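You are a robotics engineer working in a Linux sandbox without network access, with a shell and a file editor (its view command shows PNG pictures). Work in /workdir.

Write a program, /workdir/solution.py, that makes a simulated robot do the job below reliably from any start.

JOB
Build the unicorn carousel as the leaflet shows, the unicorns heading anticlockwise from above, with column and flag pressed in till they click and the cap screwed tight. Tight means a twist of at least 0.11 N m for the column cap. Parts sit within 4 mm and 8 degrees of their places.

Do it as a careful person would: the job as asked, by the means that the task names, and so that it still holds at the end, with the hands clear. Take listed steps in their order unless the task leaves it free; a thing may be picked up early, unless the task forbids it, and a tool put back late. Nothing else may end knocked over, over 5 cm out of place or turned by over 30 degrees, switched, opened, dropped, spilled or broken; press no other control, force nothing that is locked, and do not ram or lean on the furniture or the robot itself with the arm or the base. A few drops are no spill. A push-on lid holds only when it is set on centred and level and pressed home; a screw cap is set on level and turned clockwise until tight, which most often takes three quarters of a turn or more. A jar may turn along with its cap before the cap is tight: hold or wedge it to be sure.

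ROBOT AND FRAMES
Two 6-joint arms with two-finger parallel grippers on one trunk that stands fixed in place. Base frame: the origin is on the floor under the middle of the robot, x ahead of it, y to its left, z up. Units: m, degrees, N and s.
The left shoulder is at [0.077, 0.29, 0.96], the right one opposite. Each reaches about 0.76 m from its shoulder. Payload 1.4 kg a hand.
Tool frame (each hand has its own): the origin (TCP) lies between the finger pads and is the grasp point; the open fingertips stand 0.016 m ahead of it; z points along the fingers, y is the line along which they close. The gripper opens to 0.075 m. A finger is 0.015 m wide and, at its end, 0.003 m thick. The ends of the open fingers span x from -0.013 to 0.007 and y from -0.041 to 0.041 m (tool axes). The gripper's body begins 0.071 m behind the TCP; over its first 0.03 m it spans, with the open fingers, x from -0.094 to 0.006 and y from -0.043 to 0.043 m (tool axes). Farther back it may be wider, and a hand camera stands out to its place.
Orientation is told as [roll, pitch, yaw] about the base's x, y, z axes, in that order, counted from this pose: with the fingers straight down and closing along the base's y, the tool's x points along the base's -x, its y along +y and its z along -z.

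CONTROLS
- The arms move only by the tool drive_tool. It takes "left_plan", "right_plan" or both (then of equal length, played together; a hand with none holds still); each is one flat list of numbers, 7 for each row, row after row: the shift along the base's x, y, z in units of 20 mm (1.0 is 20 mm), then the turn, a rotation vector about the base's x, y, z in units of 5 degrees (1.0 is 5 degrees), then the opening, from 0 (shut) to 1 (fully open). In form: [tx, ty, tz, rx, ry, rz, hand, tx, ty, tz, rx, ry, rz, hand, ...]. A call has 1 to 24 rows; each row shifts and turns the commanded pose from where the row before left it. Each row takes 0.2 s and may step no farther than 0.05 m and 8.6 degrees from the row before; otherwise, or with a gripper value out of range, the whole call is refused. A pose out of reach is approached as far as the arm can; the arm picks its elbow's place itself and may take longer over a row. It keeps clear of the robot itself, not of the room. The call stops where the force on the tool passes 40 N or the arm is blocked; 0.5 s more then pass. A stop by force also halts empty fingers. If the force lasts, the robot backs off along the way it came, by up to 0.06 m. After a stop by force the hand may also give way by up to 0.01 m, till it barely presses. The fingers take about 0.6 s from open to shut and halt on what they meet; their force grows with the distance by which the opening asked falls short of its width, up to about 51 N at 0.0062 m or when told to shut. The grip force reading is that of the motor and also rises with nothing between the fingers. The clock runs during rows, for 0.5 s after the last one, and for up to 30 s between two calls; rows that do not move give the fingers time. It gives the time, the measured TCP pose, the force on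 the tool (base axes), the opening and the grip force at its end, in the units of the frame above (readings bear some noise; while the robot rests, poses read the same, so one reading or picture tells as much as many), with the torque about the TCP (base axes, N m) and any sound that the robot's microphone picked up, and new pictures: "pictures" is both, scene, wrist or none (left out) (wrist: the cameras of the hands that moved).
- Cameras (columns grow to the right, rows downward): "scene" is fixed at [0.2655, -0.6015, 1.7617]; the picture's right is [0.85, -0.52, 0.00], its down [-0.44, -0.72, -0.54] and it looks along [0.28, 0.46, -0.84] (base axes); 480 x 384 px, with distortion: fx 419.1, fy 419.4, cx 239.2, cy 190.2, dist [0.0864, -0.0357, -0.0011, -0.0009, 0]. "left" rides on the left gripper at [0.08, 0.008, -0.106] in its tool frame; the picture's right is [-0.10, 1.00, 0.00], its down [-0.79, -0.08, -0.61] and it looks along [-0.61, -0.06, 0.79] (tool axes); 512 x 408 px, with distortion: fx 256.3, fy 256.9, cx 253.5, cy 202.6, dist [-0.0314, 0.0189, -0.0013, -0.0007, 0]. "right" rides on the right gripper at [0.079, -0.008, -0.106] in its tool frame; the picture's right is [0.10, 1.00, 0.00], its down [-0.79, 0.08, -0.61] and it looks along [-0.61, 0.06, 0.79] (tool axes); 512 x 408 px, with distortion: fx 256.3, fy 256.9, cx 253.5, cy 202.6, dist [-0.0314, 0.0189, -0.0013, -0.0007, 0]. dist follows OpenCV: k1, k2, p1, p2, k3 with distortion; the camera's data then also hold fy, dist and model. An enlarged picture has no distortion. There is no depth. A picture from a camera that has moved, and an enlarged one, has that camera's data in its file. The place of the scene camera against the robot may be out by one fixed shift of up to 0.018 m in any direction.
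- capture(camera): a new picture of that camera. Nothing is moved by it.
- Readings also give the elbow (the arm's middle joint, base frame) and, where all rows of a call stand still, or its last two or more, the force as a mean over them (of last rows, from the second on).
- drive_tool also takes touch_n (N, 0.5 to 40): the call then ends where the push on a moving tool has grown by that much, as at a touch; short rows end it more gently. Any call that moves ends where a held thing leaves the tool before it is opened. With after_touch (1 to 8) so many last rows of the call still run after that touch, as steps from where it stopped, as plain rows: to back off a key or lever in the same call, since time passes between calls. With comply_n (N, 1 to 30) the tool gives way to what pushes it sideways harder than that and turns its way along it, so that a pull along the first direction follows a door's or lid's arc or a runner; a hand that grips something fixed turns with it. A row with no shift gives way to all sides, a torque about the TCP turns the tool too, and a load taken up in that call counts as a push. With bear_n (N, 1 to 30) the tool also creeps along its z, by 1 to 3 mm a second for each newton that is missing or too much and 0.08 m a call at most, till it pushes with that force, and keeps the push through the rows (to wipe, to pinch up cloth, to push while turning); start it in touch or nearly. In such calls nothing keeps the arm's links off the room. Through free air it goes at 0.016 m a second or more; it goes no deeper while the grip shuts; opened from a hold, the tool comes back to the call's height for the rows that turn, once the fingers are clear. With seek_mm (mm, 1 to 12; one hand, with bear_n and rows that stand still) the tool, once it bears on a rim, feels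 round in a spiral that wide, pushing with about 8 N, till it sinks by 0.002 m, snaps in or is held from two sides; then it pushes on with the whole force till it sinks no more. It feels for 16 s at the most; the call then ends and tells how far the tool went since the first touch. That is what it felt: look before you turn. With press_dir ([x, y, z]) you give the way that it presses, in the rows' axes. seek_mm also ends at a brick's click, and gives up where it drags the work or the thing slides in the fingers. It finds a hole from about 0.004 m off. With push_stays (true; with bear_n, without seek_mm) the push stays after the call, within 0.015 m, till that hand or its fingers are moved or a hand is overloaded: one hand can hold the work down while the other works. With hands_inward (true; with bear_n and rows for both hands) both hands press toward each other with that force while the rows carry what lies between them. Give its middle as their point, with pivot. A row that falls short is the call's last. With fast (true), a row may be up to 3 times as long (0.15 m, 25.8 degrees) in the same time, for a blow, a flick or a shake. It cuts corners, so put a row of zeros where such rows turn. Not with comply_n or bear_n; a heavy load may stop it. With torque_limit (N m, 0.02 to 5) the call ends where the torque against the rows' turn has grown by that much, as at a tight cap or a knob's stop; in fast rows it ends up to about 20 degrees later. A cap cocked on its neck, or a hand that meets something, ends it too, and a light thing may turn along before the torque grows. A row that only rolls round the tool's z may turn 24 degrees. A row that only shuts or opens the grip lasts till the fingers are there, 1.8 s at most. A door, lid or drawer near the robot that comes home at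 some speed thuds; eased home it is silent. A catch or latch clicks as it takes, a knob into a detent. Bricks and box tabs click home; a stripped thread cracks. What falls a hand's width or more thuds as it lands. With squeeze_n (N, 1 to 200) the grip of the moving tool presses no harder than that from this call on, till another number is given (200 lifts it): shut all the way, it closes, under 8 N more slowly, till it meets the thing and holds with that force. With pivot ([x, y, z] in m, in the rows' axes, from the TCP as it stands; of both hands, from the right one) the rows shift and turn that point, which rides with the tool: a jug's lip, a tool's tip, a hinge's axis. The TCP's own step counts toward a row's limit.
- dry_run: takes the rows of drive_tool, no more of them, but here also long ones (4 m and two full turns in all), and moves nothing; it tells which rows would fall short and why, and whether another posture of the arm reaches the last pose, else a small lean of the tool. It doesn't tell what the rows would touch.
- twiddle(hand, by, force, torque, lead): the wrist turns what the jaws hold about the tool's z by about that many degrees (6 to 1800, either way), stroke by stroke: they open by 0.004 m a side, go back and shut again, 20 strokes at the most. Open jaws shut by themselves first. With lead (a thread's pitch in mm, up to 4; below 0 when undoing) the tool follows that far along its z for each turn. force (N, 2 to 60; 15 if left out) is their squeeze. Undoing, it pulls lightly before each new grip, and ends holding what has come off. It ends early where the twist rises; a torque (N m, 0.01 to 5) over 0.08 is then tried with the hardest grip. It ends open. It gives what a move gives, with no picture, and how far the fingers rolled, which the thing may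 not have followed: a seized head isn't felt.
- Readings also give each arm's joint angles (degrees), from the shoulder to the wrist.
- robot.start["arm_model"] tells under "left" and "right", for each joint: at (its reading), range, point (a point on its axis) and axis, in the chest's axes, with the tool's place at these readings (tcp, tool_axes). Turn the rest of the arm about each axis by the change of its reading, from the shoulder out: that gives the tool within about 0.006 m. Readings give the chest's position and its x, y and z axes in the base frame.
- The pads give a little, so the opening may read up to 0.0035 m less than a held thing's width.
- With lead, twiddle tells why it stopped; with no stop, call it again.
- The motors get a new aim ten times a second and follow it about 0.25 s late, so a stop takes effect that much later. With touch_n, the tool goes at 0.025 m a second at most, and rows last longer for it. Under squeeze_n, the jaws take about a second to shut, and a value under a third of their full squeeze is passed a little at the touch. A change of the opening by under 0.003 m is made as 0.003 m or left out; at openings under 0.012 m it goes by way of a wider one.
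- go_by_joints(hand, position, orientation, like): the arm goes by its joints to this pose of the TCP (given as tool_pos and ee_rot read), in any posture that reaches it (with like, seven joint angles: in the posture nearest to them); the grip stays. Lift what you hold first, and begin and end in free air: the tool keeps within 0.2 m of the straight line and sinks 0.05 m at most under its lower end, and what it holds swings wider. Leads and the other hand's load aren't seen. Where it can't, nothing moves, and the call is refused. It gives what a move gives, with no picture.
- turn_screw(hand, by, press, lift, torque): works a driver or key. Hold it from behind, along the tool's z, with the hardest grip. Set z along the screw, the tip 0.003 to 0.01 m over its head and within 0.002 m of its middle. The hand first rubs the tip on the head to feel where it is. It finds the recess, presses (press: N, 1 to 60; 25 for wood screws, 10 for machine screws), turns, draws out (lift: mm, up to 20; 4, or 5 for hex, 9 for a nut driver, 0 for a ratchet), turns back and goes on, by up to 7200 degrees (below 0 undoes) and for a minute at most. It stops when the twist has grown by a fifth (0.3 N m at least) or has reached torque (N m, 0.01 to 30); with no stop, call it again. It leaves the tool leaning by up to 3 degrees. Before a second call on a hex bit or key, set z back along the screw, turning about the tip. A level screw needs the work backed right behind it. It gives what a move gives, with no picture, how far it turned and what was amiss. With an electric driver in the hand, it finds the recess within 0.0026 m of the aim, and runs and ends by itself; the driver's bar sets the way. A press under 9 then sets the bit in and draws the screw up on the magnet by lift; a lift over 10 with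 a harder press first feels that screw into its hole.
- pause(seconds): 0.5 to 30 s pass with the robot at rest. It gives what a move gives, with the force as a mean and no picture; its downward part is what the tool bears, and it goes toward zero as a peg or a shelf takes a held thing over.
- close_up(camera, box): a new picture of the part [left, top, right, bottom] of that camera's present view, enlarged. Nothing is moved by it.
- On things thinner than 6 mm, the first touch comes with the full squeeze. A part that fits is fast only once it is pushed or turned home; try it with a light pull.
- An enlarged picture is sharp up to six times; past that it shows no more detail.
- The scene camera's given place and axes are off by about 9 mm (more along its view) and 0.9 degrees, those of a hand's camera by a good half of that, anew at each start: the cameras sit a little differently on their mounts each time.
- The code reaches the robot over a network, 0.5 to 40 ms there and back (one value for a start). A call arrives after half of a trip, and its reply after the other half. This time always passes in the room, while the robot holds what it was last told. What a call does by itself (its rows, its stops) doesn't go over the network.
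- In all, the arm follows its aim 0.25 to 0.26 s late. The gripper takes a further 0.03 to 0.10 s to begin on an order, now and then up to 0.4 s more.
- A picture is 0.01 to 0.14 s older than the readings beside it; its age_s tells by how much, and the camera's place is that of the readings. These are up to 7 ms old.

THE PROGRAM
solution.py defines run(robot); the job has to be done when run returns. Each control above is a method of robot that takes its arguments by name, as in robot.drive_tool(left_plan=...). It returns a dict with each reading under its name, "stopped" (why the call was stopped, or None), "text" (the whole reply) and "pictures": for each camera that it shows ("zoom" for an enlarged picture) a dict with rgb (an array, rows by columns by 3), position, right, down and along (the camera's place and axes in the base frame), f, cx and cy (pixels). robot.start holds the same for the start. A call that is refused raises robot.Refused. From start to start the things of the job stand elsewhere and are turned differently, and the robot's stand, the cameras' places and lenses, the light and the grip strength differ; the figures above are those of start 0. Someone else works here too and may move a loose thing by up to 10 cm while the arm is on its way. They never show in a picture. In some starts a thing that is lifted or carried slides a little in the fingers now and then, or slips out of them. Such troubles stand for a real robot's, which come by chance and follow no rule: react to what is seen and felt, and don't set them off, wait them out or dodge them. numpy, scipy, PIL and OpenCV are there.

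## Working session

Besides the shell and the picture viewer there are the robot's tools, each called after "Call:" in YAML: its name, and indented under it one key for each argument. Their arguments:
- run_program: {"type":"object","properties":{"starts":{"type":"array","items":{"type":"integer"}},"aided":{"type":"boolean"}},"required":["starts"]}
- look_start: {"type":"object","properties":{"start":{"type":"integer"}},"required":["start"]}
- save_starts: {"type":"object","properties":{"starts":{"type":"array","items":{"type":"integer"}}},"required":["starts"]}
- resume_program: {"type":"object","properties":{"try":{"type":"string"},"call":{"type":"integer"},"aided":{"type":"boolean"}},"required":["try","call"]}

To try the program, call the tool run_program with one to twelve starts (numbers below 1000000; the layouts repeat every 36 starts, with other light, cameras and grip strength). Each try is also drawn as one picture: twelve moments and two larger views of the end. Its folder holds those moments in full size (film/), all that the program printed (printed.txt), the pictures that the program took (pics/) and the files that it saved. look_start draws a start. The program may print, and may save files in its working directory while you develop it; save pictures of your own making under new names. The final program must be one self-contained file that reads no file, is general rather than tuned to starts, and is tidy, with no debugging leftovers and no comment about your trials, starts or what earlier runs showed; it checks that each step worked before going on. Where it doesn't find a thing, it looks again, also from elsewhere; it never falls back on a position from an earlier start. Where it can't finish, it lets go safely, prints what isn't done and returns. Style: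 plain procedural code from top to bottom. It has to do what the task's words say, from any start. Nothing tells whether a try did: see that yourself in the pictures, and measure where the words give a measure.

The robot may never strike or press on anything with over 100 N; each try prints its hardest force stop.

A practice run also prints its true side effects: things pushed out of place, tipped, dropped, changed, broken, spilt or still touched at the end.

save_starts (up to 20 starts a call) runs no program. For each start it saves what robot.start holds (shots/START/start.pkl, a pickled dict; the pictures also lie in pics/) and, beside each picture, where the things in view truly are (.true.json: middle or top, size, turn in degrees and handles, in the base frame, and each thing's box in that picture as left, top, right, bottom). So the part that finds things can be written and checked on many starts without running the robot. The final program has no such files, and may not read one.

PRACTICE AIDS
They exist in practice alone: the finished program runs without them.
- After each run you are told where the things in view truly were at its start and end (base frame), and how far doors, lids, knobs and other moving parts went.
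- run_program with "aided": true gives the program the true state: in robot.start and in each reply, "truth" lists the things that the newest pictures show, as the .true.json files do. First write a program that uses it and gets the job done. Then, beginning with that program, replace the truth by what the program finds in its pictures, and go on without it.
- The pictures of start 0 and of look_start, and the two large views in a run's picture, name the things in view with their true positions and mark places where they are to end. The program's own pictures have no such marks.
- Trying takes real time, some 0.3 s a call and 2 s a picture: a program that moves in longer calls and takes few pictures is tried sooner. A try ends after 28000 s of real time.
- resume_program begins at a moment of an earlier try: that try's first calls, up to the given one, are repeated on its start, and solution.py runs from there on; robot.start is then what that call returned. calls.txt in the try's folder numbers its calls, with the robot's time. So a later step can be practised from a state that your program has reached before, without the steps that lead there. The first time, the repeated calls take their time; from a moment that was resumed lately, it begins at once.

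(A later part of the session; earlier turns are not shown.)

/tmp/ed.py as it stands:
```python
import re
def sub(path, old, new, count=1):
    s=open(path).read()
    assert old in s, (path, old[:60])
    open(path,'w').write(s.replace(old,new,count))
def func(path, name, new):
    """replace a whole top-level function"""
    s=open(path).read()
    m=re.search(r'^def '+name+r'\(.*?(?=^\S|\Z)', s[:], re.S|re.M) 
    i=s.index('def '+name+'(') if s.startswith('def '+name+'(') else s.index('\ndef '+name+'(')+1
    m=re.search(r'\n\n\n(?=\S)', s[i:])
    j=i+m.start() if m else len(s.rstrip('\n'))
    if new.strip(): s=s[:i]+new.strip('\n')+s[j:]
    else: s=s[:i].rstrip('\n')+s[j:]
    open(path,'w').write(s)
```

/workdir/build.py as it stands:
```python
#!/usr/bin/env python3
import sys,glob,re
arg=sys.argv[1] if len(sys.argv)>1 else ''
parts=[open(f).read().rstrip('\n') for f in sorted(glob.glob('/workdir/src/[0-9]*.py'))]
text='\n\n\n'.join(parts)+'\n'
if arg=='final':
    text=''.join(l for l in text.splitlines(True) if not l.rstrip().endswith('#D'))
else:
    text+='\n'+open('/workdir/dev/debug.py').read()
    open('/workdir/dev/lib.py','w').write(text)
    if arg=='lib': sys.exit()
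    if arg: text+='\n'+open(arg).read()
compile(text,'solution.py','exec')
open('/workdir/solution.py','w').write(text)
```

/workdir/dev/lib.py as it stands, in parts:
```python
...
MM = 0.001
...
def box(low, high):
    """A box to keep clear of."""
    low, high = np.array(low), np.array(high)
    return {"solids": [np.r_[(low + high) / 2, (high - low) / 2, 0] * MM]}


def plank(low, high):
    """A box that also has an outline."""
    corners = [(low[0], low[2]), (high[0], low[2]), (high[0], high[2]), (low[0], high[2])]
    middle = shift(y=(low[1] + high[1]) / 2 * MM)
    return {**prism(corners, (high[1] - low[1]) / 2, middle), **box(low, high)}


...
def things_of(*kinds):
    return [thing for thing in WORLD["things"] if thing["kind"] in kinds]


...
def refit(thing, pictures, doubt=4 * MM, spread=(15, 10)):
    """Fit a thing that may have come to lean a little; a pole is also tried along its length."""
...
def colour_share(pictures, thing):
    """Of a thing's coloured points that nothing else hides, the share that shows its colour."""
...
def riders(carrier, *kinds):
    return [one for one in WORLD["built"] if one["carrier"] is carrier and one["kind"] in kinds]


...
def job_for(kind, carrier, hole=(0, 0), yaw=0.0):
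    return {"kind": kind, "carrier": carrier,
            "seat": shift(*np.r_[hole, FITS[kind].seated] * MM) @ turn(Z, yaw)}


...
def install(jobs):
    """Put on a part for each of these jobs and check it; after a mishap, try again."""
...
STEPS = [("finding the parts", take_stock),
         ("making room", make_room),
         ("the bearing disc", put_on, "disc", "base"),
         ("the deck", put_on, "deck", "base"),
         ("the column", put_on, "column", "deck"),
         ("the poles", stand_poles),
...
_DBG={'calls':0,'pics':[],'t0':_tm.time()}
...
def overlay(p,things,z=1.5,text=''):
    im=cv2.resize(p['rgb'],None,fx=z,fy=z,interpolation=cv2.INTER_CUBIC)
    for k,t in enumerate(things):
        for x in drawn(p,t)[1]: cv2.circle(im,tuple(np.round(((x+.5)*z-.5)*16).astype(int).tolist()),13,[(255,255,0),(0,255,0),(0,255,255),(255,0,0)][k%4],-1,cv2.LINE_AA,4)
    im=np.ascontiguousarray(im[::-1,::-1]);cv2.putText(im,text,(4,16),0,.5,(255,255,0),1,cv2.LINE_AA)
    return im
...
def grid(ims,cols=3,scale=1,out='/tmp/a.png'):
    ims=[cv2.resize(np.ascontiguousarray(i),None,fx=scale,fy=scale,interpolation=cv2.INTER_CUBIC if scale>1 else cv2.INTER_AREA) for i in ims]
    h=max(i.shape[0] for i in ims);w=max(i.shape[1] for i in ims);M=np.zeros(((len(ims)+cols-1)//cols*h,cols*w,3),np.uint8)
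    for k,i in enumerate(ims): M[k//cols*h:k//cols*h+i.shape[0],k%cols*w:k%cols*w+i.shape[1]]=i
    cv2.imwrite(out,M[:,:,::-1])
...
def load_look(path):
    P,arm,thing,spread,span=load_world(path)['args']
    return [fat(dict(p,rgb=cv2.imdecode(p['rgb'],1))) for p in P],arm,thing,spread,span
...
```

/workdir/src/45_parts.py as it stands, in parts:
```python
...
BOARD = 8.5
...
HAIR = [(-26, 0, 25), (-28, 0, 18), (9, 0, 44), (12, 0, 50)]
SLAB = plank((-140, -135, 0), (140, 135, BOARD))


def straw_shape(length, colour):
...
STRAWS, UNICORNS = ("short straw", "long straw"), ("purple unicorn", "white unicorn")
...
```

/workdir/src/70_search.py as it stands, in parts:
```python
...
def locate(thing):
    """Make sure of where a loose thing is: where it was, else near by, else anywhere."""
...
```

```bash
cd /workdir; python3 - <<'E'
import sys; sys.path.insert(0,'/workdir/dev')
from ed import *
sub('src/45_parts.py','''SLAB = plank((-140, -135, 0), (140, 135, BOARD))
''','''SLAB = plank((-140, -135, 0), (140, 135, BOARD))
UNSEEN = box((160, -900, 700), (1200, 900, 880))
''')
E
./lg 074_start22 "settled|axle|poles |aim |look " 190 540 760 | head -90; ls runs/074_start22/*.pkl; ls runs/074_start22/looks | tr '\n' ' ' | tail -c 600; cat dev/t64.py
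```

```text
[543|1043]   width 12.0 1.9 [-3.7  0.2 -1.5][-0.15  1.01 -0.06]
[546|1052] watch seen 0.92 1.00 across 0.85 [-153.5 -167.4  173.7]
[546|1052] left [-26.14  27.21  77.82  66.9   -2.61 -20.86]
[557|1066] plunge -2.9 [ 0.    0.81  0.07 -0.05 -0.    0.01] [-1.9   0.7   0.    0.01  0.02  0.02]
[559|1066] engage [-0.06 -0.55 -3.04] aimed [0.1 0.6] landed [-0.2  0.5]
[560|1069] lower 0.0 -3.8 [-1.   0.6 -3.8][0.28 0.24 0.15] [ 5.4  -2.5   1.2  -0.01  0.08 -0.05]
[562|1069] thread [ 1.01 -0.47 -4.97]
[563|1072] lower 0.0 -1.2 [ 0.5  0.2 -1.2][ 0.04 -0.37 -0.24] [-0.5   0.5   3.1   0.    0.07  0.04]
[565|1072] thread [ 0.01 -0.28  0.2 ]
[569|1077] ON share 0.76 colours 0.74 of 0.74 [-0.5 -0.1 -0.2][-0.64 -0.24  0.45]
[569|1077] saved w12
[569|1077] choose white unicorn 3.1 -34.0
[569|1077] PUT white unicorn real 651 MB 715
[577|1104] stroke right -34.49 25.3 [ 0.  -0.1 -0.5][ 0.09 -0.18  0.23]
[579|1108] plan white unicorn left 1.2
[583|1117] gap -0.4
[583|1117] take white unicorn left share 0.78 colours 0.67 [1.3 0.1 1. ][-0.98 -0.18 -0.56]
[587|1127]   squashed 10.6
[589|1130]   width 12.0 2.2 [ 2.   0.7 -1. ][ 0.15 -0.05  0.45]
[590|1133] MISHAP the hand is not holding the white unicorn properly
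[601|1156] recognise white unicorn share 0.70 colours 0.51 [299.9 419.4 754.9] lean 87.9 moved 41.7
[601|1156] gap -1.0
[601|1156] choose white unicorn 6.5 0.0
[601|1156] plan fallen unicorn left 9.5
[604|1166] gap -1.6
[604|1166] take fallen unicorn left share 0.67 colours 0.88 [ 0.6 -1.   0.4][-0.58  1.93 -0.3 ]
[609|1177]   width 50.2 2.4 [-1.3 -0.9  0.4][ 0.19  0.43 -0.87]
[618|1195] recognise fallen unicorn share 0.72 colours 0.96 [407.6 388.9 755.3] lean 88.5 moved 3.6
[618|1195] gap -0.2
[618|1195] plan fallen unicorn left 6.3
[621|1203] gap -0.1
[621|1203] take fallen unicorn left share 0.71 colours 0.96 [ 1.  -0.2  0.1][ 0.54 -0.18  0.03]
[624|1210]   width 47.9 8.9 [-0.6  1.6  0.2][ 0.38 -0.18  0.3 ]
[634|1231] recognise fallen unicorn share 0.71 colours 0.93 [286.2 171.1 744.8] lean 89.6 moved 2.9
[634|1231] gap -1.8
[634|1231] plan fallen unicorn left 6.3
[637|1241] gap -1.2
[637|1241] take fallen unicorn left share 0.69 colours 0.85 [0.4 1.4 0.1][-0.24  0.95 -0.12]
[640|1248]   width 48.7 7.9 [-1.3  1.2 -0.9][-0.19  0.46 -0.32]
[649|1267] recognise fallen unicorn share 0.73 colours 0.98 [351.3 341.4 753.6] lean 89.7 moved 5.7
[649|1267] gap -1.1
[649|1267] plan fallen unicorn left 6.3
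[652|1276] gap -0.0
[652|1276] take fallen unicorn left share 0.74 colours 0.96 [1.6 0.2 0. ][ 1.    0.35 -0.5 ]
[654|1281]   width 47.8 2.3 [-1.1  0.  -0.5][-0.   -0.16  0.34]
[665|1309] recognise fallen unicorn share 0.67 colours 0.85 [309.3 207.7 745. ] lean 91.1 moved 3.1
[665|1309] gap -1.8
[665|1309] plan fallen unicorn left 6.3
[669|1322] gap 0.2
[669|1322] take fallen unicorn left share 0.72 colours 0.94 [ 1.1 -0.5 -1.3][-2.26  0.06 -0.24]
[672|1330]   width 47.6 11.5 [0.1 0.3 0.3][-0.72 -0.22  0.11]
[682|1350] recognise fallen unicorn share 0.61 colours 0.87 [290.1 136.1 745.3] lean 91.2 moved 12.3
[682|1350] gap -1.2
[682|1350] MISHAP the fallen unicorn cannot be taken
[691|1376] recognise white unicorn share 0.69 colours 0.88 [289.5 137.2 745.3] lean 89.2 moved 2.6
[691|1376] gap -1.4
[691|1376] choose white unicorn 6.5 0.0
[691|1376] plan fallen unicorn right 2.2
[697|1398] gap 3.5
[697|1398] take fallen unicorn right share 0.04 colours 0.00 [-2.   6.4 -0.1][-0.62 -0.1  -0.98]
[699|1402] MISHAP the fallen unicorn is not where it was
[712|1437] recognise white unicorn share 0.54 colours 0.56 [294.9 202.  745.8] lean 90.1 moved 64.7
[712|1437] gap -0.5
[712|1437] choose white unicorn 6.5 0.0
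[712|1437] plan fallen unicorn left 1.6
[715|1448] gap -1.9
[715|1448] take fallen unicorn left share 0.63 colours 0.96 [-0.2 -0.6  0.4][-0.89  1.72 -0.47]
[719|1458] EVENT left ['stopped in row 3 (left hand): the held thing left the tool; the commanded pose is now the measured one']
[721|1462] MISHAP the left arm was stopped
[731|1489] recognise white unicorn share 0.61 colours 0.92 [291.4 219.2 745.4] lean 90.8 moved 13.2
[731|1489] gap -1.8
[731|1489] choose white unicorn 6.6 0.0
[731|1489] shove left 3.2 [16.3 49.2  4.5] [-19.9 -61.9   0. ] [ 0.1  -0.09 -0.99] [0. 6. 6. 6. 6.] [  4.19  19.42 138.16  17.85   5.43 -42.96]
[742|1524] recognise fallen unicorn share 0.67 colours 0.71 [284.8 184.9 745.4] lean 89.2 moved 18.8
[742|1524] gap -1.5
[742|1524] plan fallen unicorn right 1.1
[748|1545] gap -0.9
[748|1545] take fallen unicorn right share 0.75 colours 0.68 [ 1.4  1.1 -0.4][ 0.17 -0.98 -0.3 ]
[751|1554] EVENT right ['stopped in row 3 (right hand): the held thing left the tool; the commanded pose is now the measured one']
[753|1558] MISHAP the right arm was stopped
runs/074_start22/end.pkl
runs/074_start22/s01.pkl
runs/074_start22/s02.pkl
runs/074_start22/s03.pkl
runs/074_start22/s04.pkl
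runs/074_start22/s05.pkl
runs/074_start22/s06.pkl
runs/074_start22/s07.pkl
runs/074_start22/w01.pkl
runs/074_start22/w02.pkl
runs/074_start22/w03.pkl
runs/074_start22/w04.pkl
runs/074_start22/w05.pkl
runs/074_start22/w06.pkl
runs/074_start22/w07.pkl
runs/074_start22/w08.pkl
runs/074_start22/w09.pkl
runs/074_start22/w10.pkl
runs/074_start22/w11.pkl
runs/074_start22/w12.pkl
3.pkl 0427.pkl 0430.pkl 0434.pkl 0438.pkl 0446.pkl 0451.pkl 0454.pkl 0457.pkl 0460.pkl 0464.pkl 0468.pkl 0472.pkl 0476.pkl 0485.pkl 0489.pkl 0492.pkl 0495.pkl 0498.pkl 0502.pkl 0507.pkl 0516.pkl 0521.pkl 0524.pkl 0527.pkl 0531.pkl 0535.pkl 0539.pkl 0548.pkl 0551.pkl 0556.pkl 0559.pkl 0562.pkl 0565.pkl 0569.pkl 0583.pkl 0601.pkl 0604.pkl 0618.pkl 0621.pkl 0634.pkl 0637.pkl 0649.pkl 0652.pkl 0665.pkl 0669.pkl 0682.pkl 0691.pkl 0697.pkl 0712.pkl 0715.pkl 0731.pkl 0742.pkl 0748.pkl 0763.pkl 0767.pkl 0784.pkl 0795.pkl 0798.pkl 0810.pkl 0814.pkl 0828.pkl 0831.pkl 0845.pkl 0849.pkl 0861.pkl 0864.pkl from lib import *
from lib import _DBG
import lib,time
_DBG['draw']=0;_DBG['looks']=0; lib.say=print
h,c=fitting_grasps('fallen unicorn');print(len(h))
o=np.argsort(c)[:300:20]
for k in o: print(round(c[k],2),mm(h[k][:3,3]),h[k][:3,2],h[k][:3,0])
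for n in (604,637,652,715,767,814,864):
    P,arm,thing,spread,span=load_look(f'../runs/074_start22/looks/{n:04d}.pkl')
    thing['shape']=SHAPES['white unicorn'];thing['kind']='white unicorn'
    pole=[p for p in things_of('pole') if riders(p,'long straw')][0]
    job=job_for('white unicorn',pole)
    spin_model(choose([job])[2])
    t=time.time()
    goal=stopover(thing,goal_for(job)); print('places',len(goal['poses']),np.sort(goal['costs'])[:5])
    thing['kind']='fallen unicorn'
    p=plan_transfer(thing,anywhere(free_places(thing)))
    if not p: print(n,'no plan');continue
    print(n,mm(p['hold'][:3,3]),p['hold'][:3,2],p['hold'][:3,0])
    g=p['arm'];g.update(held=thing,grip=inv(p['hold']),width=.048)
    try: plan_hand_over(g,'white unicorn',goal)
    except Trouble as e: print(e)
    print('time',time.time()-t)
```

```bash
cd /workdir; cat > dev/t65.py <<'E'
_DBG['from']=('074_start22/looks/0601',7)
def _rest():
    u=[t for t in things_of('white unicorn') if not t['placed']][0]
    locate(u); u['on its way']=False
    pole=[p for p in things_of('pole') if riders(p,'long straw') and not riders(p,*UNICORNS)][0]
    install([job_for('white unicorn',pole)])
STEPS[7]=('u',_rest); del STEPS[8:]
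E
./build.py dev/t65.py; sed -n 599,603p runs/074_start22/calls.txt | cut -c1-150
```

```text
599 1153.0 s close_up
600 1155.8 s drive_tool
601 1155.8 s close_up
602 1163.3 s drive_tool
603 1165.9 s drive_tool
```

Call:
resume_program:
  try: "074_start22"
  call: 601

```text
start 22: the program ran to its end; ended at 1870 s after 260 calls; force stops 0; side effects: none; picture: runs/075_start22/film.png
truly, at the start (base frame, m): carousel base middle [0.414, 0.062, 0.763], turned -78.0 degrees; bearing disc middle [0.372, -0.124, 0.754], turned 144.0 degrees; carousel deck middle [0.564, -0.303, 0.764], turned 59.0 degrees; carousel pole middle [0.374, -0.181, 0.811], turned -91.0 degrees; long straw middle [0.459, -0.054, 0.76], turned -99.0 degrees; foam unicorn middle [0.331, 0.483, 0.779], turned 175.0 degrees; carousel pole middle [0.373, -0.231, 0.811], turned -91.0 degrees; short straw middle [0.549, -0.157, 0.758], turned 22.0 degrees; foam unicorn middle [0.326, 0.433, 0.779], turned 175.0 degrees; carousel pole middle [0.373, -0.281, 0.811], turned -91.0 degrees; long straw middle [0.309, -0.421, 0.76], turned -40.0 degrees; foam unicorn middle [0.322, 0.383, 0.779], turned 175.0 degrees; carousel pole middle [0.372, -0.331, 0.811], turned -91.0 degrees; short straw middle [0.252, -0.167, 0.749], turned -35.0 degrees; foam unicorn middle [0.317, 0.333, 0.779], turned 175.0 degrees; striped canopy middle [0.548, 0.453, 0.775], turned 77.0 degrees
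truly, at the end (base frame, m): carousel base middle [0.414, 0.063, 0.763], turned -78.0 degrees; bearing disc middle [0.414, 0.063, 0.767], turned 179.0 degrees; carousel deck middle [0.413, 0.062, 0.787], turned 51.0 degrees; long straw middle [0.37, 0.098, 0.807], turned -153.0 degrees; foam unicorn middle [0.33, 0.483, 0.779], turned 174.0 degrees; carousel pole middle [0.37, 0.098, 0.837], turned -53.0 degrees; short straw middle [0.378, 0.019, 0.796], turned -2.0 degrees; foam unicorn middle [0.324, 0.433, 0.779], turned 168.0 degrees; carousel pole middle [0.449, 0.106, 0.837], turned -119.0 degrees; foam unicorn middle [0.382, 0.391, 0.755], turned 25.0 degrees; short straw middle [0.449, 0.106, 0.796], turned -22.0 degrees; foam unicorn middle [0.448, 0.107, 0.822], turned 142.0 degrees; striped canopy middle [0.548, 0.452, 0.775], turned 77.0 degrees; roof crown middle [0.588, -0.012, 0.752], turned 129.0 degrees; striped column middle [0.413, 0.062, 0.869], turned -157.0 degrees; column cap middle [0.511, -0.058, 0.751], turned 42.0 degrees
At 1189 s: the left arm was stopped.
At 1256 s: there is no clear way for the right arm.
At 1337 s: there is no clear way for the right arm.
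At 1427 s: the white unicorn is not where it was.
At 1453 s: the fallen unicorn is not where it was.
At 1504 s: the hand is not holding the fallen unicorn properly.
At 1616 s: the hand is not holding the white unicorn properly.
At 1764 s: the right arm was stopped.
At 1864 s: the white unicorn is not where it was.
Traceback (most recent call last):
  File "solution.py", line 3556, in run
    step(*arguments)
    ~~~~^^^^^^^^^^^^
  File "solution.py", line 3659, in _rest
    install([job_for('white unicorn',pole)])
    ~~~~~~~^^^^^^^^^^^^^^^^^^^^^^^^^^^^^^^^^
  File "solution.py", line 3465, in install
    raise mishap
  File "solution.py", line 3455, in install
    arm = (correct if on_carrier else put)(job, thing)
  File "solution.py", line 3238, in put
    arm = holder_of(thing) or fetch(thing, goal_for(job))["arm"]
                              ~~~~~^^^^^^^^^^^^^^^^^^^^^^
  File "solution.py", line 2310, in fetch
    (stand_up if fallen else rearrange)(thing, stopover(thing, goal))
    ~~~~~~~~~~~~~~~~~~~~~~~~~~~~~~~~~~~^^^^^^^^^^^^^^^^^^^^^^^^^^^^^^
  File "solution.py", line 2290, in stand_up
    plan = hand_over(giver, kind, goal)
  File "solution.py", line 2272, in hand_over
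    close_in(thing, plan, ready)
    ~~~~~~~~^^^^^^^^^^^^^^^^^^^^
  File "solution.py", line 2161, in close_in
    raise Trouble(f"the {thing['kind']} is not where it was")
<run_path>.Trouble: the white unicorn is not where it was
Stopped, because the white unicorn is not where it was. Not done: u.
```

```bash
cd /workdir; ./lg 075_start22 "settled|axle|poles |aim |look |gap " 220
```

```text
[4|1163] recognise white unicorn share 0.67 colours 0.46 [300.1 418.  755.7] lean 88.3 moved 40.4
[4|1163] choose white unicorn 6.4 0.0
[4|1163] PUT white unicorn real 489 MB 273
[4|1163] plan fallen unicorn left 2.9
[7|1175] take fallen unicorn left share 0.70 colours 0.83 [1.7 1.  0.4][ 1.16 -0.59 -0.5 ]
[10|1182]   width 50.0 1.6 [-1.   1.6 -1.4][0.26 0.41 0.21]
[11|1185] EVENT left ['stopped in row 8 (left hand): the held thing left the tool; the commanded pose is now the measured one']
[13|1189] MISHAP the left arm was stopped
[21|1210] recognise white unicorn share 0.65 colours 0.43 [302.9 415.7 752.9] lean 89.2 moved 48.1
[21|1210] choose white unicorn 6.4 0.0
[21|1210] plan fallen unicorn left 1.9
[24|1222] take fallen unicorn left share 0.74 colours 0.83 [1.  1.3 0.4][ 1.62 -0.63 -0.47]
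[27|1229]   width 49.7 2.2 [-1.   0.5 -1.2][ 0.23  0.09 -0.17]
[28|1231] hand over left 2.8 [391.9 324.3 882.3] [ 10.94  21.83 100.99  57.62  -0.38 -58.82] [ 62.89  74.84  77.35 -67.28  15.26  91.49] [-5.5  0.  30.1] [ 0.37  0.   -0.93]
[35|1256] MISHAP there is no clear way for the right arm
[47|1290] recognise white unicorn share 0.70 colours 0.93 [364.1 301.9 754.5] lean 88.9 moved 2.9
[47|1290] choose white unicorn 6.4 0.0
[47|1290] plan fallen unicorn left 0.3
[50|1298] take fallen unicorn left share 0.72 colours 0.83 [ 2.5 -1.2 -0.2][-0.91 -0.74 -0.3 ]
[54|1307]   width 48.0 13.5 [-0.4  0.2  0.2][-0.19 -0.37 -0.11]
[55|1310] hand over left 2.6 [422.1 321.2 816.5] [ 12.78  48.88  78.41  67.72   9.35 -42.6 ] [ 62.69  74.02  71.79 -40.33  21.97  95.34] [-5.8  0.  32.2] [ 0.28  0.   -0.96]
[62|1337] MISHAP there is no clear way for the right arm
[71|1357] recognise white unicorn share 0.69 colours 0.96 [389.6 310.8 754.3] lean 88.6 moved 10.9
[71|1357] choose white unicorn 6.4 0.0
[71|1357] plan fallen unicorn left 0.4
[74|1367] take fallen unicorn left share 0.67 colours 0.96 [ 0.2 -0.9  0.7][-0.5   1.66 -0.19]
[78|1377]   width 51.1 14.1 [ 0.6 -0.5 -0.4][-0.66 -0.3   0.02]
[79|1379] hand over left 3.6 [ 362.4 -272.6  855.2] [ -55.05   68.13   89.4   -65.14   11.59 -103.44] [-31.62  20.41 144.71  11.52 -58.84 104.01] [ 4.6 -0.  29.8] [-0.33  0.   -0.94]
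[85|1399] take white unicorn right share 0.45 colours 0.69 [ 3.5 -0.9 -0.3][-2.13 -0.21 -0.46]
[94|1427] MISHAP the white unicorn is not where it was
[102|1445] recognise white unicorn share 0.72 colours 0.96 [337.3 358.6 753.3] lean 89.3 moved 7.8
[102|1445] choose white unicorn 6.4 0.0
[102|1445] plan fallen unicorn left 0.5
[105|1453] take fallen unicorn left share 0.07 colours 0.00 [-2.6  2.9  0. ][-0.63 -0.37  0.12]
[105|1453] MISHAP the fallen unicorn is not where it was
[114|1476] recognise white unicorn share 0.67 colours 0.94 [380.5 308.7 754.4] lean 89.9 moved 66.1
[114|1476] choose white unicorn 6.4 0.0
[114|1476] plan fallen unicorn left 0.4
[117|1487] take fallen unicorn left share 0.73 colours 0.96 [ 1.  -0.9  0. ][ 1.23  0.44 -0.68]
[122|1501]   width 14.0 4.0 [ 3.8  0.7 -3.1][ 0.43 -0.38 -0.87]
[124|1504] MISHAP the hand is not holding the fallen unicorn properly
[132|1522] recognise white unicorn share 0.73 colours 0.94 [366.4 315.5 755. ] lean 88.8 moved 26.2
[132|1522] choose white unicorn 6.4 0.0
[132|1522] shove left 1.5 [-53.7 -15.5  -3.5] [66.6 19.8  0. ] [ 0.04  0.03 -1.  ] [ 0. 12. 15. 15. 15.] [  5.88  22.01 132.76  23.6   -1.43 -39.18]
[144|1561] recognise fallen unicorn share 0.62 colours 0.86 [399.4 302.4 754.4] lean 90.4 moved 39.0
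[144|1561] plan fallen unicorn left 0.5
[147|1569] take fallen unicorn left share 0.63 colours 0.36 [ 1.2  0.7 -0. ][-0.14 -0.84 -0.13]
[150|1577]   width 47.9 2.1 [0.1 0.3 0.2][ 0.3  -0.19  0.08]
[151|1580] hand over left 2.3 [582.8  43.1 873. ] [-15.54  45.62 103.54 -40.57  48.37  46.85] [ 20.6   58.09  94.71 -58.97 -35.65  42.09] [-5.8  0.  29.4] [ 0.63  0.   -0.77]
[157|1596] take white unicorn right share 0.58 colours 0.33 [ 1.1 -1.2 -4.7][-0.9   1.06  3.89]
[160|1604]   first 12.2 5.2
[161|1605]   width 12.1 4.1 [-0.7 -0.3  0.7][-0.05 -0.18  0.11]
[167|1616] MISHAP the hand is not holding the white unicorn properly
[180|1650] recognise white unicorn share 0.64 colours 0.49 [564.3  82.7 744.4] lean 87.5 moved 110.2
[180|1650] choose white unicorn 6.4 0.0
[180|1650] shove left 2.8 [ 47.3 -11.7  -1.2] [-41.4   8.5   0. ] [ 0.54 -0.48 -0.69] [ 0.  6. 15. 15. 15.] [-18.54  58.52  79.8   -1.36  16.75  20.18]
[194|1701] recognise fallen unicorn share 0.72 colours 0.95 [535.4  93.2 745.8] lean 89.4 moved 7.5
[194|1701] plan fallen unicorn left 2.3
[197|1709] take fallen unicorn left share 0.74 colours 0.95 [ 1.4 -0.4 -0. ][ 0.6   0.01 -0.24]
[201|1717]   width 49.4 10.2 [-0.4  0.1  0.2][-0.44 -0.11 -0.46]
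[202|1720] hand over left 3.1 [386.  227.2 924.7] [-17.22  23.09  89.66  66.47 -15.26 -18.4 ] [ 74.42  55.03  80.31 -27.68  51.35 -58.26] [-5.8  0.  32.2] [ 0.28  0.   -0.96]
[208|1738] take white unicorn right share 0.51 colours 0.45 [-3.   2.  -1.9][-1.46  0.27  0.5 ]
[213|1750]   first 7.3 38.4
[214|1751]   squashed 6.7
[215|1752] EVENT right ['stopped in row 3 (left hand): the held thing left the tool; the commanded pose is now the measured one']
[221|1764] MISHAP the right arm was stopped
[235|1800] recognise white unicorn share 0.70 colours 0.94 [411.5 269.3 752.9] lean 89.0 moved 173.1
[235|1800] choose white unicorn 6.4 0.0
[235|1800] plan fallen unicorn left 0.3
[238|1810] take fallen unicorn left share 0.72 colours 0.83 [ 1.6 -0.2 -0.4][0.11 1.13 0.43]
[241|1816]   width 47.5 6.3 [-0.7 -0.3 -0.2][-0.16 -0.24 -0.03]
[242|1819] hand over left 3.0 [ 455.4 -287.   870.3] [ -58.44   72.41   71.49  -49.71  -26.26 -102.81] [-25.3   31.61 122.56  13.11 -61.07 108.36] [-5.8  0.  32.2] [ 0.28  0.   -0.96]
[248|1837] take white unicorn right share 0.45 colours 0.53 [-0.  -3.6 -3. ][ 1.23 -1.45  0.35]
[257|1864] MISHAP the white unicorn is not where it was
[258|1870] saved end
```

```bash
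cd /workdir; cat dev/u1.py; R=0.07 ./py u1.py 1 075_start22:85,157,208,248
```

```text
import sys,os
from lib import *
from lib import _DBG
import lib
_DBG['draw']=0;_DBG['looks']=0;lib.say=print
ims=[]
for a in sys.argv[2:]:
    r,ns=a.split(':')
    for n in ns.split(','):
        P,arm,thing,spread,span=load_look(f'/workdir/runs/{r}/looks/{int(n):04d}.pkl')
        for p in P: p['loads']=[thing]
        thing['squash']=squash_in(arm) if arm['held'] else np.eye(4);study(P,thing,spread,span);study(P,thing,spread,span)
        for p in P:
            c=pixels(p,mouth_of(thing));s=p['f']/norm(mouth_of(thing)-p['pose'][:3,3])*float(os.environ.get("R",".045"));z=250/s
            H,W=p['rgb'].shape[:2]
            for draw in (0,1):
                im=overlay(p,[thing]+riders(things_of('deck')[0],'pole') if draw else [],z)
                cx,cy=(W-c[0])*z,(H-c[1])*z
                im=cv2.getRectSubPix(im,(480,440),(float(cx),float(cy-40)))
                cv2.putText(im,f'{r[4:]} {n}',(4,16),0,.5,(255,255,0),1)
                ims.append(im)
grid(ims,4,float(sys.argv[1]))
  axle 0.00 0.00 [0] base [0. 0. 0.][0. 0. 0.] cam [0. 0. 0.][-0. -0.  0.] deck [0. 0.]
  axle 0.00 0.00 [0] base [0. 0. 0.][0. 0. 0.] cam [0. 0. 0.][-0. -0.  0.] deck [0. 0.]
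  axle 0.00 0.00 [0] base [0. 0. 0.][ 0.  0. -0.] cam [0. 0. 0.][-0. -0.  0.] deck [ 0. -0.]
  axle 0.00 0.00 [0] base [0. 0. 0.][0. 0. 0.] cam [0. 0. 0.][-0. -0.  0.] deck [0. 0.]
  axle 0.00 0.00 [0] base [0. 0. 0.][ 0.  0. -0.] cam [0. 0. 0.][-0. -0.  0.] deck [-0.  0.]
  axle 0.00 0.00 [0] base [0. 0. 0.][0. 0. 0.] cam [0. 0. 0.][-0. -0.  0.] deck [-0. -0.]
  axle 0.00 0.00 [0] base [0. 0. 0.][ 0.  0. -0.] cam [0. 0. 0.][-0. -0.  0.] deck [-0. -0.]
  colours 0.00 0.00 0.00Traceback (most recent call last):
  File "/workdir/dev/u1.py", line 12, in <module>
    thing['squash']=squash_in(arm) if arm['held'] else np.eye(4);study(P,thing,spread,span);study(P,thing,spread,span)
                                                                 ~~~~~^^^^^^^^^^^^^^^^^^^^^
  File "/workdir/dev/lib.py", line 2611, in study
    group = find_axle(pictures)
  File "/workdir/dev/lib.py", line 2511, in find_axle
    raise Trouble("the carousel is not as it was")
lib.Trouble: the carousel is not as it was
```

View /tmp/a.png

```text
The path /tmp/a.png does not exist. Please provide a valid path.
```

```bash
cd /workdir; cat > dev/u6.py <<'E'
import sys,os
from lib import *
from lib import _DBG
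import lib
_DBG['draw']=0;_DBG['looks']=0;lib.say=print
ims=[]
for a in sys.argv[1:]:
    r,ns=a.split(':')
    for n in ns.split(','):
        P,arm,thing,spread,span=load_look(f'/workdir/runs/{r}/looks/{int(n):04d}.pkl')
        p=P[0]
        ims.append(overlay(p,[thing],1,n))
        print(refit(thing,P,5*MM,(2.5,3)),colour_share(P,thing))
        ims.append(overlay(p,[thing],1,n))
grid(ims,4,.8)
E
./build.py lib; ./py u6.py 075_start22:85,157,208,248; ls runs/075_start22/film runs/075_start22/pics | head -40
```

```text
0.5628415300546448 0.7420944940476191
0.5854700854700855 0.3333333333333333
0.5 0.45454545454545453
0.449438202247191 0.5170454545454546
runs/075_start22/film:
00_0s.png
01_56s.png
02_116s.png
03_174s.png
04_278s.png
05_434s.png
06_668s.png
07_870s.png
08_1077s.png
09_1261s.png
10_1554s.png
11_1870s.png

runs/075_start22/pics:
658_zoom.json
658_zoom.png
660_zoom.json
660_zoom.png
662_zoom.json
662_zoom.png
665_zoom.json
665_zoom.png
674_zoom.json
674_zoom.png
677_zoom.json
677_zoom.png
679_zoom.json
679_zoom.png
681_zoom.json
681_zoom.png
684_zoom.json
684_zoom.png
699_zoom.json
699_zoom.png
701_zoom.json
701_zoom.png
704_zoom.json
704_zoom.png
708_zoom.json
```

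View /tmp/a.png

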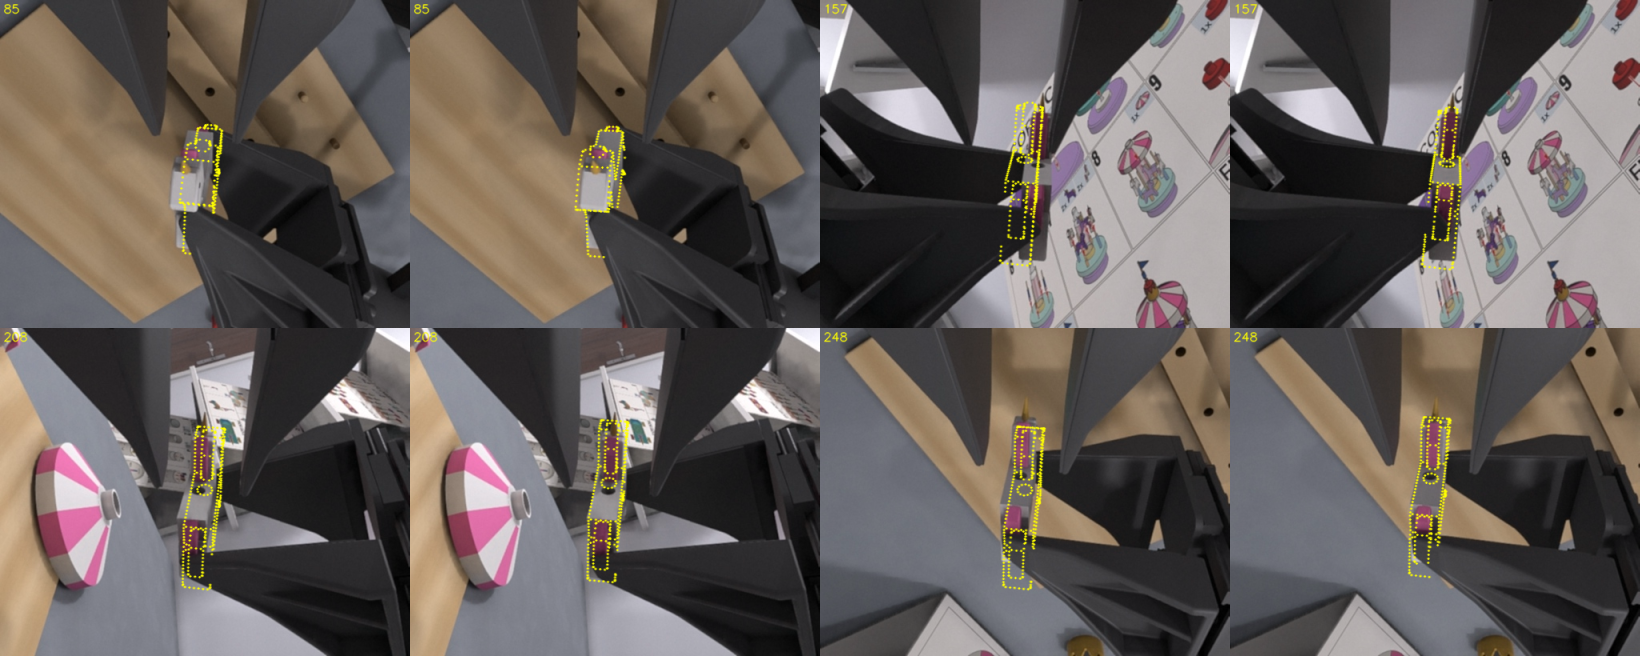

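```bash
cd /workdir; cat src/30_motion.py | sed -n 1,187p; sed -n '752,770p;803,818p' runs/075_start22/calls.txt | cut -c1-200; ls runs/075_start22
```

```text
# --------------------------------------------------------------------------------------- motion

def take_readings(reply):
    for arm in WORLD["arms"]:
        joints = read_joints(arm, reply)
        arm["slack"] = np.clip(arm["slack"] + (joints - arm["read"]) / arm["play"], -1, 1)
        arm["read"] = joints
        arm["width"] = reply[arm["side"] + "_grip_width"]
        arm["wrench"] = np.r_[reply[arm["side"] + "_force"], reply[arm["side"] + "_moment"]]
        arm["lost"] |= f"({arm['side']} hand): the held thing left" in reply.get("text", "")
        if arm["held"]:
            arm["held"].update(pose=tool_now(arm) @ arm["grip"], squash=squash_in(arm))
    for sound in re.findall(r"\b(snap|pop)\b", reply.get("text", "")):
        WORLD["clicked"] = sound == "snap"
    WORLD["clock"] = reply["clock"]
    WORLD["reply"] = reply  #D


def squash_in(arm):
    """How the jaws press foam or a thin wall out of shape, in its own frame; a wall bulges."""
    thing, thin = arm["held"], arm["held"]["kind"] in THIN
    narrow = np.clip((arm["width"] / MM + 0.8 * thin) / HOLDS[thing["kind"]][0], 0.7, 1)
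    narrow = narrow if thin or thing["kind"] in UNICORNS else 1
    bulge = narrow ** (-0.28 * thin)
    frame = standing(thing["shape"]["middle"], arm["grip"][1, :3], UP + 0.01)
    return frame @ np.diag([bulge, bulge, narrow, 1]) @ inv(frame)


def drive(arm, commands, **options):
    """Send joint commands, a row or more for each, and give the wrist time to come to rest."""
    if np.isnan(commands).any():
        raise Trouble(f"a place is out of the {arm['side']} arm's reach")
    joints, commands = [arm["command"]], [*commands, commands[-1], commands[-1]]
    for command in np.clip(commands, LOWEST - RESERVE, HIGHEST + RESERVE):
        step = difference(*tool_pose(arm["stand"], np.array([command, joints[-1]])))
        count = int(max(norm(step[:3]) / 0.04, norm(step[3:]) / (7 * DEG),
                        abs(command - joints[-1]).max() / (9 * DEG))) + 1
        joints.extend(np.linspace(joints[-1], command, count + 1)[1:])
    poses = tool_pose(arm["stand"], np.array(joints))
    steps = difference(poses[1:], poses[:-1]) / np.repeat([0.02, 5 * DEG], 3)
    rows = np.c_[steps, np.full(len(steps), arm["opening"] / JAW)]
    for first in range(0, len(rows), 24):
        plan = rows[first:first + 24]
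        reply = WORLD["robot"].drive_tool(**{arm["side"] + "_plan": plan.ravel().tolist()},
                                          **options)
        arm["command"] = joints[first + len(plan)]
        take_readings(reply)
        trace(arm, plan, reply)  #D
        if reply["stopped"]:
            other(arm)["command"] = other(arm)["read"].copy()
            command_anew(arm, reply)
            raise Stopped(f"the {arm['side']} arm was stopped")
        if "out of reach" in reply["text"]:
            command_anew(arm, reply)
            raise Trouble(f"the {arm['side']} arm fell short")


def command_anew(arm, reply):
    """Make the commanded pose, which is not known after a stop, the measured one."""
    arm["command"] = arm["read"].copy()
    try:
        take_readings(WORLD["robot"].go_by_joints(
            hand=arm["side"], position=reply[arm["side"] + "_tool_pos"],
            orientation=reply[arm["side"] + "_ee_rot"], like=reply[arm["side"] + "_joint angles"]))
    except WORLD["robot"].Refused:
        say("go_by_joints refused")  #D
        pass


def lag_for(arm, way):
    """How far the command has to lead joints that move this way (+1 or -1), or rest (0)."""
    return arm["lag"].mean(0) + way * (arm["lag"][1] - arm["lag"][0]) / 2


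def give_for(arm, joints, point, force, torque=(0, 0, 0)):
    """How far the command has to lead the joints to put a force on a point of the tool."""
    frames = link_frames(arm["root"], joints)
    torques = np.r_[force, torque] @ jacobian(frames, carry(frames[..., 6, :, :], point))
    return torques * (1 / STIFFNESS + arm["sag"])


def load_for(arm, joints):
    weight = WEIGHTS.get(arm["held"]["kind"], 0) if arm["held"] else 0
    return give_for(arm, joints, np.zeros(3), weight * UP) if weight else 0


def command_for(arm, joints, way):
    lead = arm["play"] * way + lag_for(arm, way) + load_for(arm, joints)
    return joints - bent(arm, joints) + lead


def learn_lag(arm, way):
    """Update the lags of the joints that have just come to rest after moving this way."""
    lag = arm["command"] - arm["read"] - load_for(arm, posture(arm))
    error = np.clip(lag - lag_for(arm, way), -DEG, DEG) * abs(way)
    _DBG.setdefault("lags", []).append((arm["side"], arm["read"], way, lag, bool(arm["held"])))  #D
    arm["lag"] += error * np.array([0.35 - 0.15 * way, 0.35 + 0.15 * way])


def ways_along(path):
    """Which way each joint has last moved, at each of a path's postures after the first."""
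    anchor, ways = path[0], [np.zeros(6)]
    for joints in path[1:]:
        moving = abs(joints - anchor) > 0.2 * DEG
        ways.append(np.where(moving, np.sign(joints - anchor), ways[-1]))
        anchor = np.where(moving, joints, anchor)
    return ways[1:]


def follow(arm, path, pace=0.035, learn=True):
    """Move through the postures of a path, gently at both ends; pace is the longest row."""
    path = np.vstack([posture(arm), path])
    if np.isnan(path).any():
        raise Trouble(f"a way is out of the {arm['side']} arm's reach")
    hops = difference(*[tool_pose(arm["root"], ends) for ends in (path[1:], path[:-1])])
    lengths = np.maximum(norm(hops[:, :3], axis=1), 0.3 * abs(np.diff(path, axis=0)).max(1))
    marks = np.r_[0, np.cumsum(lengths + 1e-9)]
    count = int(marks[-1] / pace) + 3
    speed = np.minimum(np.minimum(np.arange(count) + 0.8, np.arange(count)[::-1] + 0.4), 2)
    where = np.cumsum(speed) / speed.sum() * marks[-1]
    rows = np.stack([np.interp(where, marks, column) for column in path.T], 1)
    ways = ways_along([path[0], *rows])
    drive(arm, [command_for(arm, row, way) for row, way in zip(rows, ways)])
    if learn:
        learn_lag(arm, ways[-1] * (ways[-1] * (path[-1] - rows[len(rows) // 2]) > 0.7 * DEG))


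def line(arm, start, end):
    """The postures along a straight line between two tool poses."""
    step = difference(end, start)
    count = int(max(norm(step[:3]) / 0.01, norm(step[3:]) / (4 * DEG))) + 2
    poses = np.array([nudged(start, step * part) for part in np.linspace(0, 1, count)])
    joints = solve_joints(arm["root"], poses)
    if leeway(joints).min() < -3.5 * DEG:
        raise Trouble("a straight move is out of reach")
    return joints


def glide(arm, goal, pace=0.012, learn=True):
    follow(arm, line(arm, tool_now(arm), goal)[1:], pace, learn)


def gauge_for(shifts, turns, slant=(0, 0)):
    """A matrix that measures errors against tolerances in mm and degrees; up may be aslant."""
    tolerances = np.diag(np.r_[np.broadcast_to(shifts, 3) * MM, np.broadcast_to(turns, 3) * DEG])
    tolerances[:2, 2] = tolerances[2, 2] * np.asarray(slant)
    return inv(tolerances)


def settle(arm, goal, point, gauge, tries):
    """Bring a point that rides on the tool precisely to where the goal pose puts it.

    Sticking joints cannot make small steps and stop with some scatter. So as few joints as
    will do are moved, each from a little way off, until the readings pass the gauge.
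    """
    for _ in range(tries):
        joints = posture(arm)
        frames = link_frames(arm["root"], joints)
        here = frames[6] @ shift(*point)
        error = gauge @ difference(goal @ shift(*point), here)
        if abs(error).max() < 1:
            return
        effect = jacobian(frames, here[:3, 3])
        options = []
        for chosen in np.array(list(itertools.product((0, 1), repeat=6))[1:]):
            part = gauge @ effect * chosen
            change = np.linalg.solve(part.T @ part + np.eye(6) / (4 * DEG) ** 2, part.T @ error)
            cost = norm(error - part @ change) ** 2 + norm(part * SCATTER) ** 2
            options.append((cost, change, chosen))
        _, change, chosen = min(options, key=lambda option: option[0])
        short = abs(change) < 0.6 * DEG
        rising = short & (abs(effect[2]) > 0.1)
        way = np.where(rising, -np.sign(effect[2]), np.sign(change)) * chosen
        end = command_for(arm, joints + change, way)
        start = np.where(short, command_for(arm, joints + change - way * 0.7 * DEG, -way),
                         command_for(arm, joints, way))
        start = np.where(chosen, start, end)
        drive(arm, [start] * (1 + short[chosen > 0].any())
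              + [start + (end - start) * part for part in (0.45, 0.75, 0.92, 1)])
        if _DBG.get("settle"): say("    e", md(inv(gauge) @ error), "want", dg(change), "miss", dg(posture(arm) - joints - change), "lag", dg(arm["command"] - arm["read"]))  #D
        arm["slack"] = np.where(chosen, way, arm["slack"])
        learn_lag(arm, way)


def set_jaws(arm, opening, **options):
    arm["opening"] = float(np.clip(opening, 0, JAW))
    drive(arm, [arm["command"]], **options)
752 1577.2 s drive_tool
753 1579.8 s drive_tool
754 1585.9 s drive_tool
755 1588.9 s drive_tool
756 1590.0 s drive_tool
757 1595.6 s drive_tool
758 1596.5 s drive_tool
759 1596.5 s close_up
760 1598.6 s drive_tool
761 1601.3 s drive_tool
762 1603.5 s drive_tool
763 1604.6 s drive_tool
764 1606.5 s drive_tool
765 1608.7 s drive_tool
766 1609.8 s drive_tool
767 1612.0 s drive_tool
768 1613.3 s drive_tool
769 1615.9 s drive_tool
770 1617.2 s drive_tool
803 1717.4 s drive_tool
804 1719.5 s drive_tool
805 1725.9 s drive_tool
806 1727.3 s drive_tool
807 1728.8 s drive_tool
808 1734.9 s drive_tool
809 1738.4 s drive_tool
810 1738.5 s close_up
811 1740.6 s drive_tool
812 1742.7 s drive_tool
813 1744.9 s drive_tool
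814 1747.0 s drive_tool
815 1749.8 s drive_tool
816 1750.9 s drive_tool
817 1752.5 s drive_tool
818 1753.3 s go_by_joints
calls.txt
end.pkl
film
film.png
log.txt
looks
pics
printed.txt
solution.py
```

```bash
cd /workdir; sed -n 132,178p src/45_parts.py; grep -n "fallen" src/*.py
```

```text
SHAPES["column"]["in hand"] = joined(SHAPES["column"], {"lines": [
    np.r_[end + 6 * UP, end + 106 * UP] * MM for end in circle(22.15, 0, 4 * STRIPES)[1::2]]})

# How each part is held: its width, the stretch of its axis that the pads may take, the squeeze
# in N and, unless it is round, the directions from which the hand may come.
HOLDS = {"disc": (49.4, 0, 10, 20),
         "deck": (51, 16, 31, 40),
         "column": (44.2, 45, 105, 20),
         "pole": (6, 35, 122, 15),
         "short straw": (11.8, 0, 19.4, 2),
         "long straw": (11.8, 0, 40, 2),
         "purple unicorn": (11.7, 14, 32, 1.5, (0, 180)),
         "white unicorn": (11.7, 14, 32, 1.5, (0, 180)),
         "fallen unicorn": (62, 12, 26, 3, (90, 270)),
         "canopy": (32.6, 46, 56, 1),
         "cap": (32.2, 0, 12, 6),
         "crown": (39.1, 0, 15, 4),
         "flag": (12, 18, 28, 30)}
WEIGHTS = {"deck": 2.0, "column": 0.7, "canopy": 0.6}
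REVERSIBLE = ("disc", "pole", "short straw", "long straw")
CLICKING = ("column", "flag")
STRAWS, UNICORNS = ("short straw", "long straw"), ("purple unicorn", "white unicorn")
THIN = ("column", "canopy", "cap", "crown")

# How each part goes on its carrier: the heights in the carrier's frame at which it is seated, is
# let go, meets the carrier and is clear of it; the height of the place on the part that meets it;
# and the forces with which it is pushed home, one after another.
Fit = namedtuple("Fit", "seated released meets clear mouth forces")
FITS = {"disc": Fit(21.7, 21.7, 46, 46, 0, (1, 2, 3)),
        "deck": Fit(31.1, 31.1, 46, 46, 0, (2, 4, 6)),
        "column": Fit(18, 18, 33, 34, 0, (19, 21, 24, 27)),
        "pole": Fit(3, 3, 15, 15, 0, (0.8, 1.2)),
        "short straw": Fit(12, 111, 124, 124, 0, ()),
        "long straw": Fit(12, 104, 124, 124, 0, ()),
        "purple unicorn": Fit(17.9, 85.5, 110.5, 124, 13.5, ()),
        "white unicorn": Fit(38.5, 85.5, 110.5, 124, 13.5, ()),
        "canopy": Fit(91.3, 119, 119, 159, 40, ()),
        "cap": Fit(155.5, 155.5, 159, 159, 0, (0, 0.5, 1)),
        "crown": Fit(135.2, 140, 162.9, 173, 0, (0.5, 1, 2)),
        "flag": Fit(13, 13, 22.8, 22.8, 0, (8, 12, 16, 20, 25))}

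ANCHORS = ("base", "deck", "column", "canopy", "cap")
# By how many mm and degrees parts may stand off their seats.
LOOSENESS = {"pole": (0.4, (0.3, 0.3, 0.1)), "canopy": (0.5, 0.7), "cap": ((0.3, 0.3, 1.5), 0.5),
             "purple unicorn": (0.4, (2, 2, 5)), "white unicorn": (0.4, (2, 2, 5))}
src/45_parts.py:73:    "fallen unicorn": joined(unicorn_shape(), box((-45, -25, 34), (45, 25, 60))),
src/45_parts.py:145:         "fallen unicorn": (62, 12, 26, 3, (90, 270)),
src/80_handling.py:162:        thing["kind"], taker["held"] = "fallen unicorn", None
src/80_handling.py:175:    kind, unicorn["kind"] = unicorn["kind"], "fallen unicorn"
src/80_handling.py:197:        fallen = thing["kind"] in UNICORNS and lean(thing["pose"]) > 45 * DEG
src/80_handling.py:198:        (stand_up if fallen else rearrange)(thing, stopover(thing, goal))
src/90_steps.py:229:    fallen = is_missing(job["carrier"]) and colour_share(pictures, job["carrier"]) < 0.3
src/90_steps.py:231:        if not fallen and find_on_carrier(job, thing, pictures):
src/90_steps.py:234:    if holder_of(thing) and fallen:
src/90_steps.py:239:    if fallen:
```

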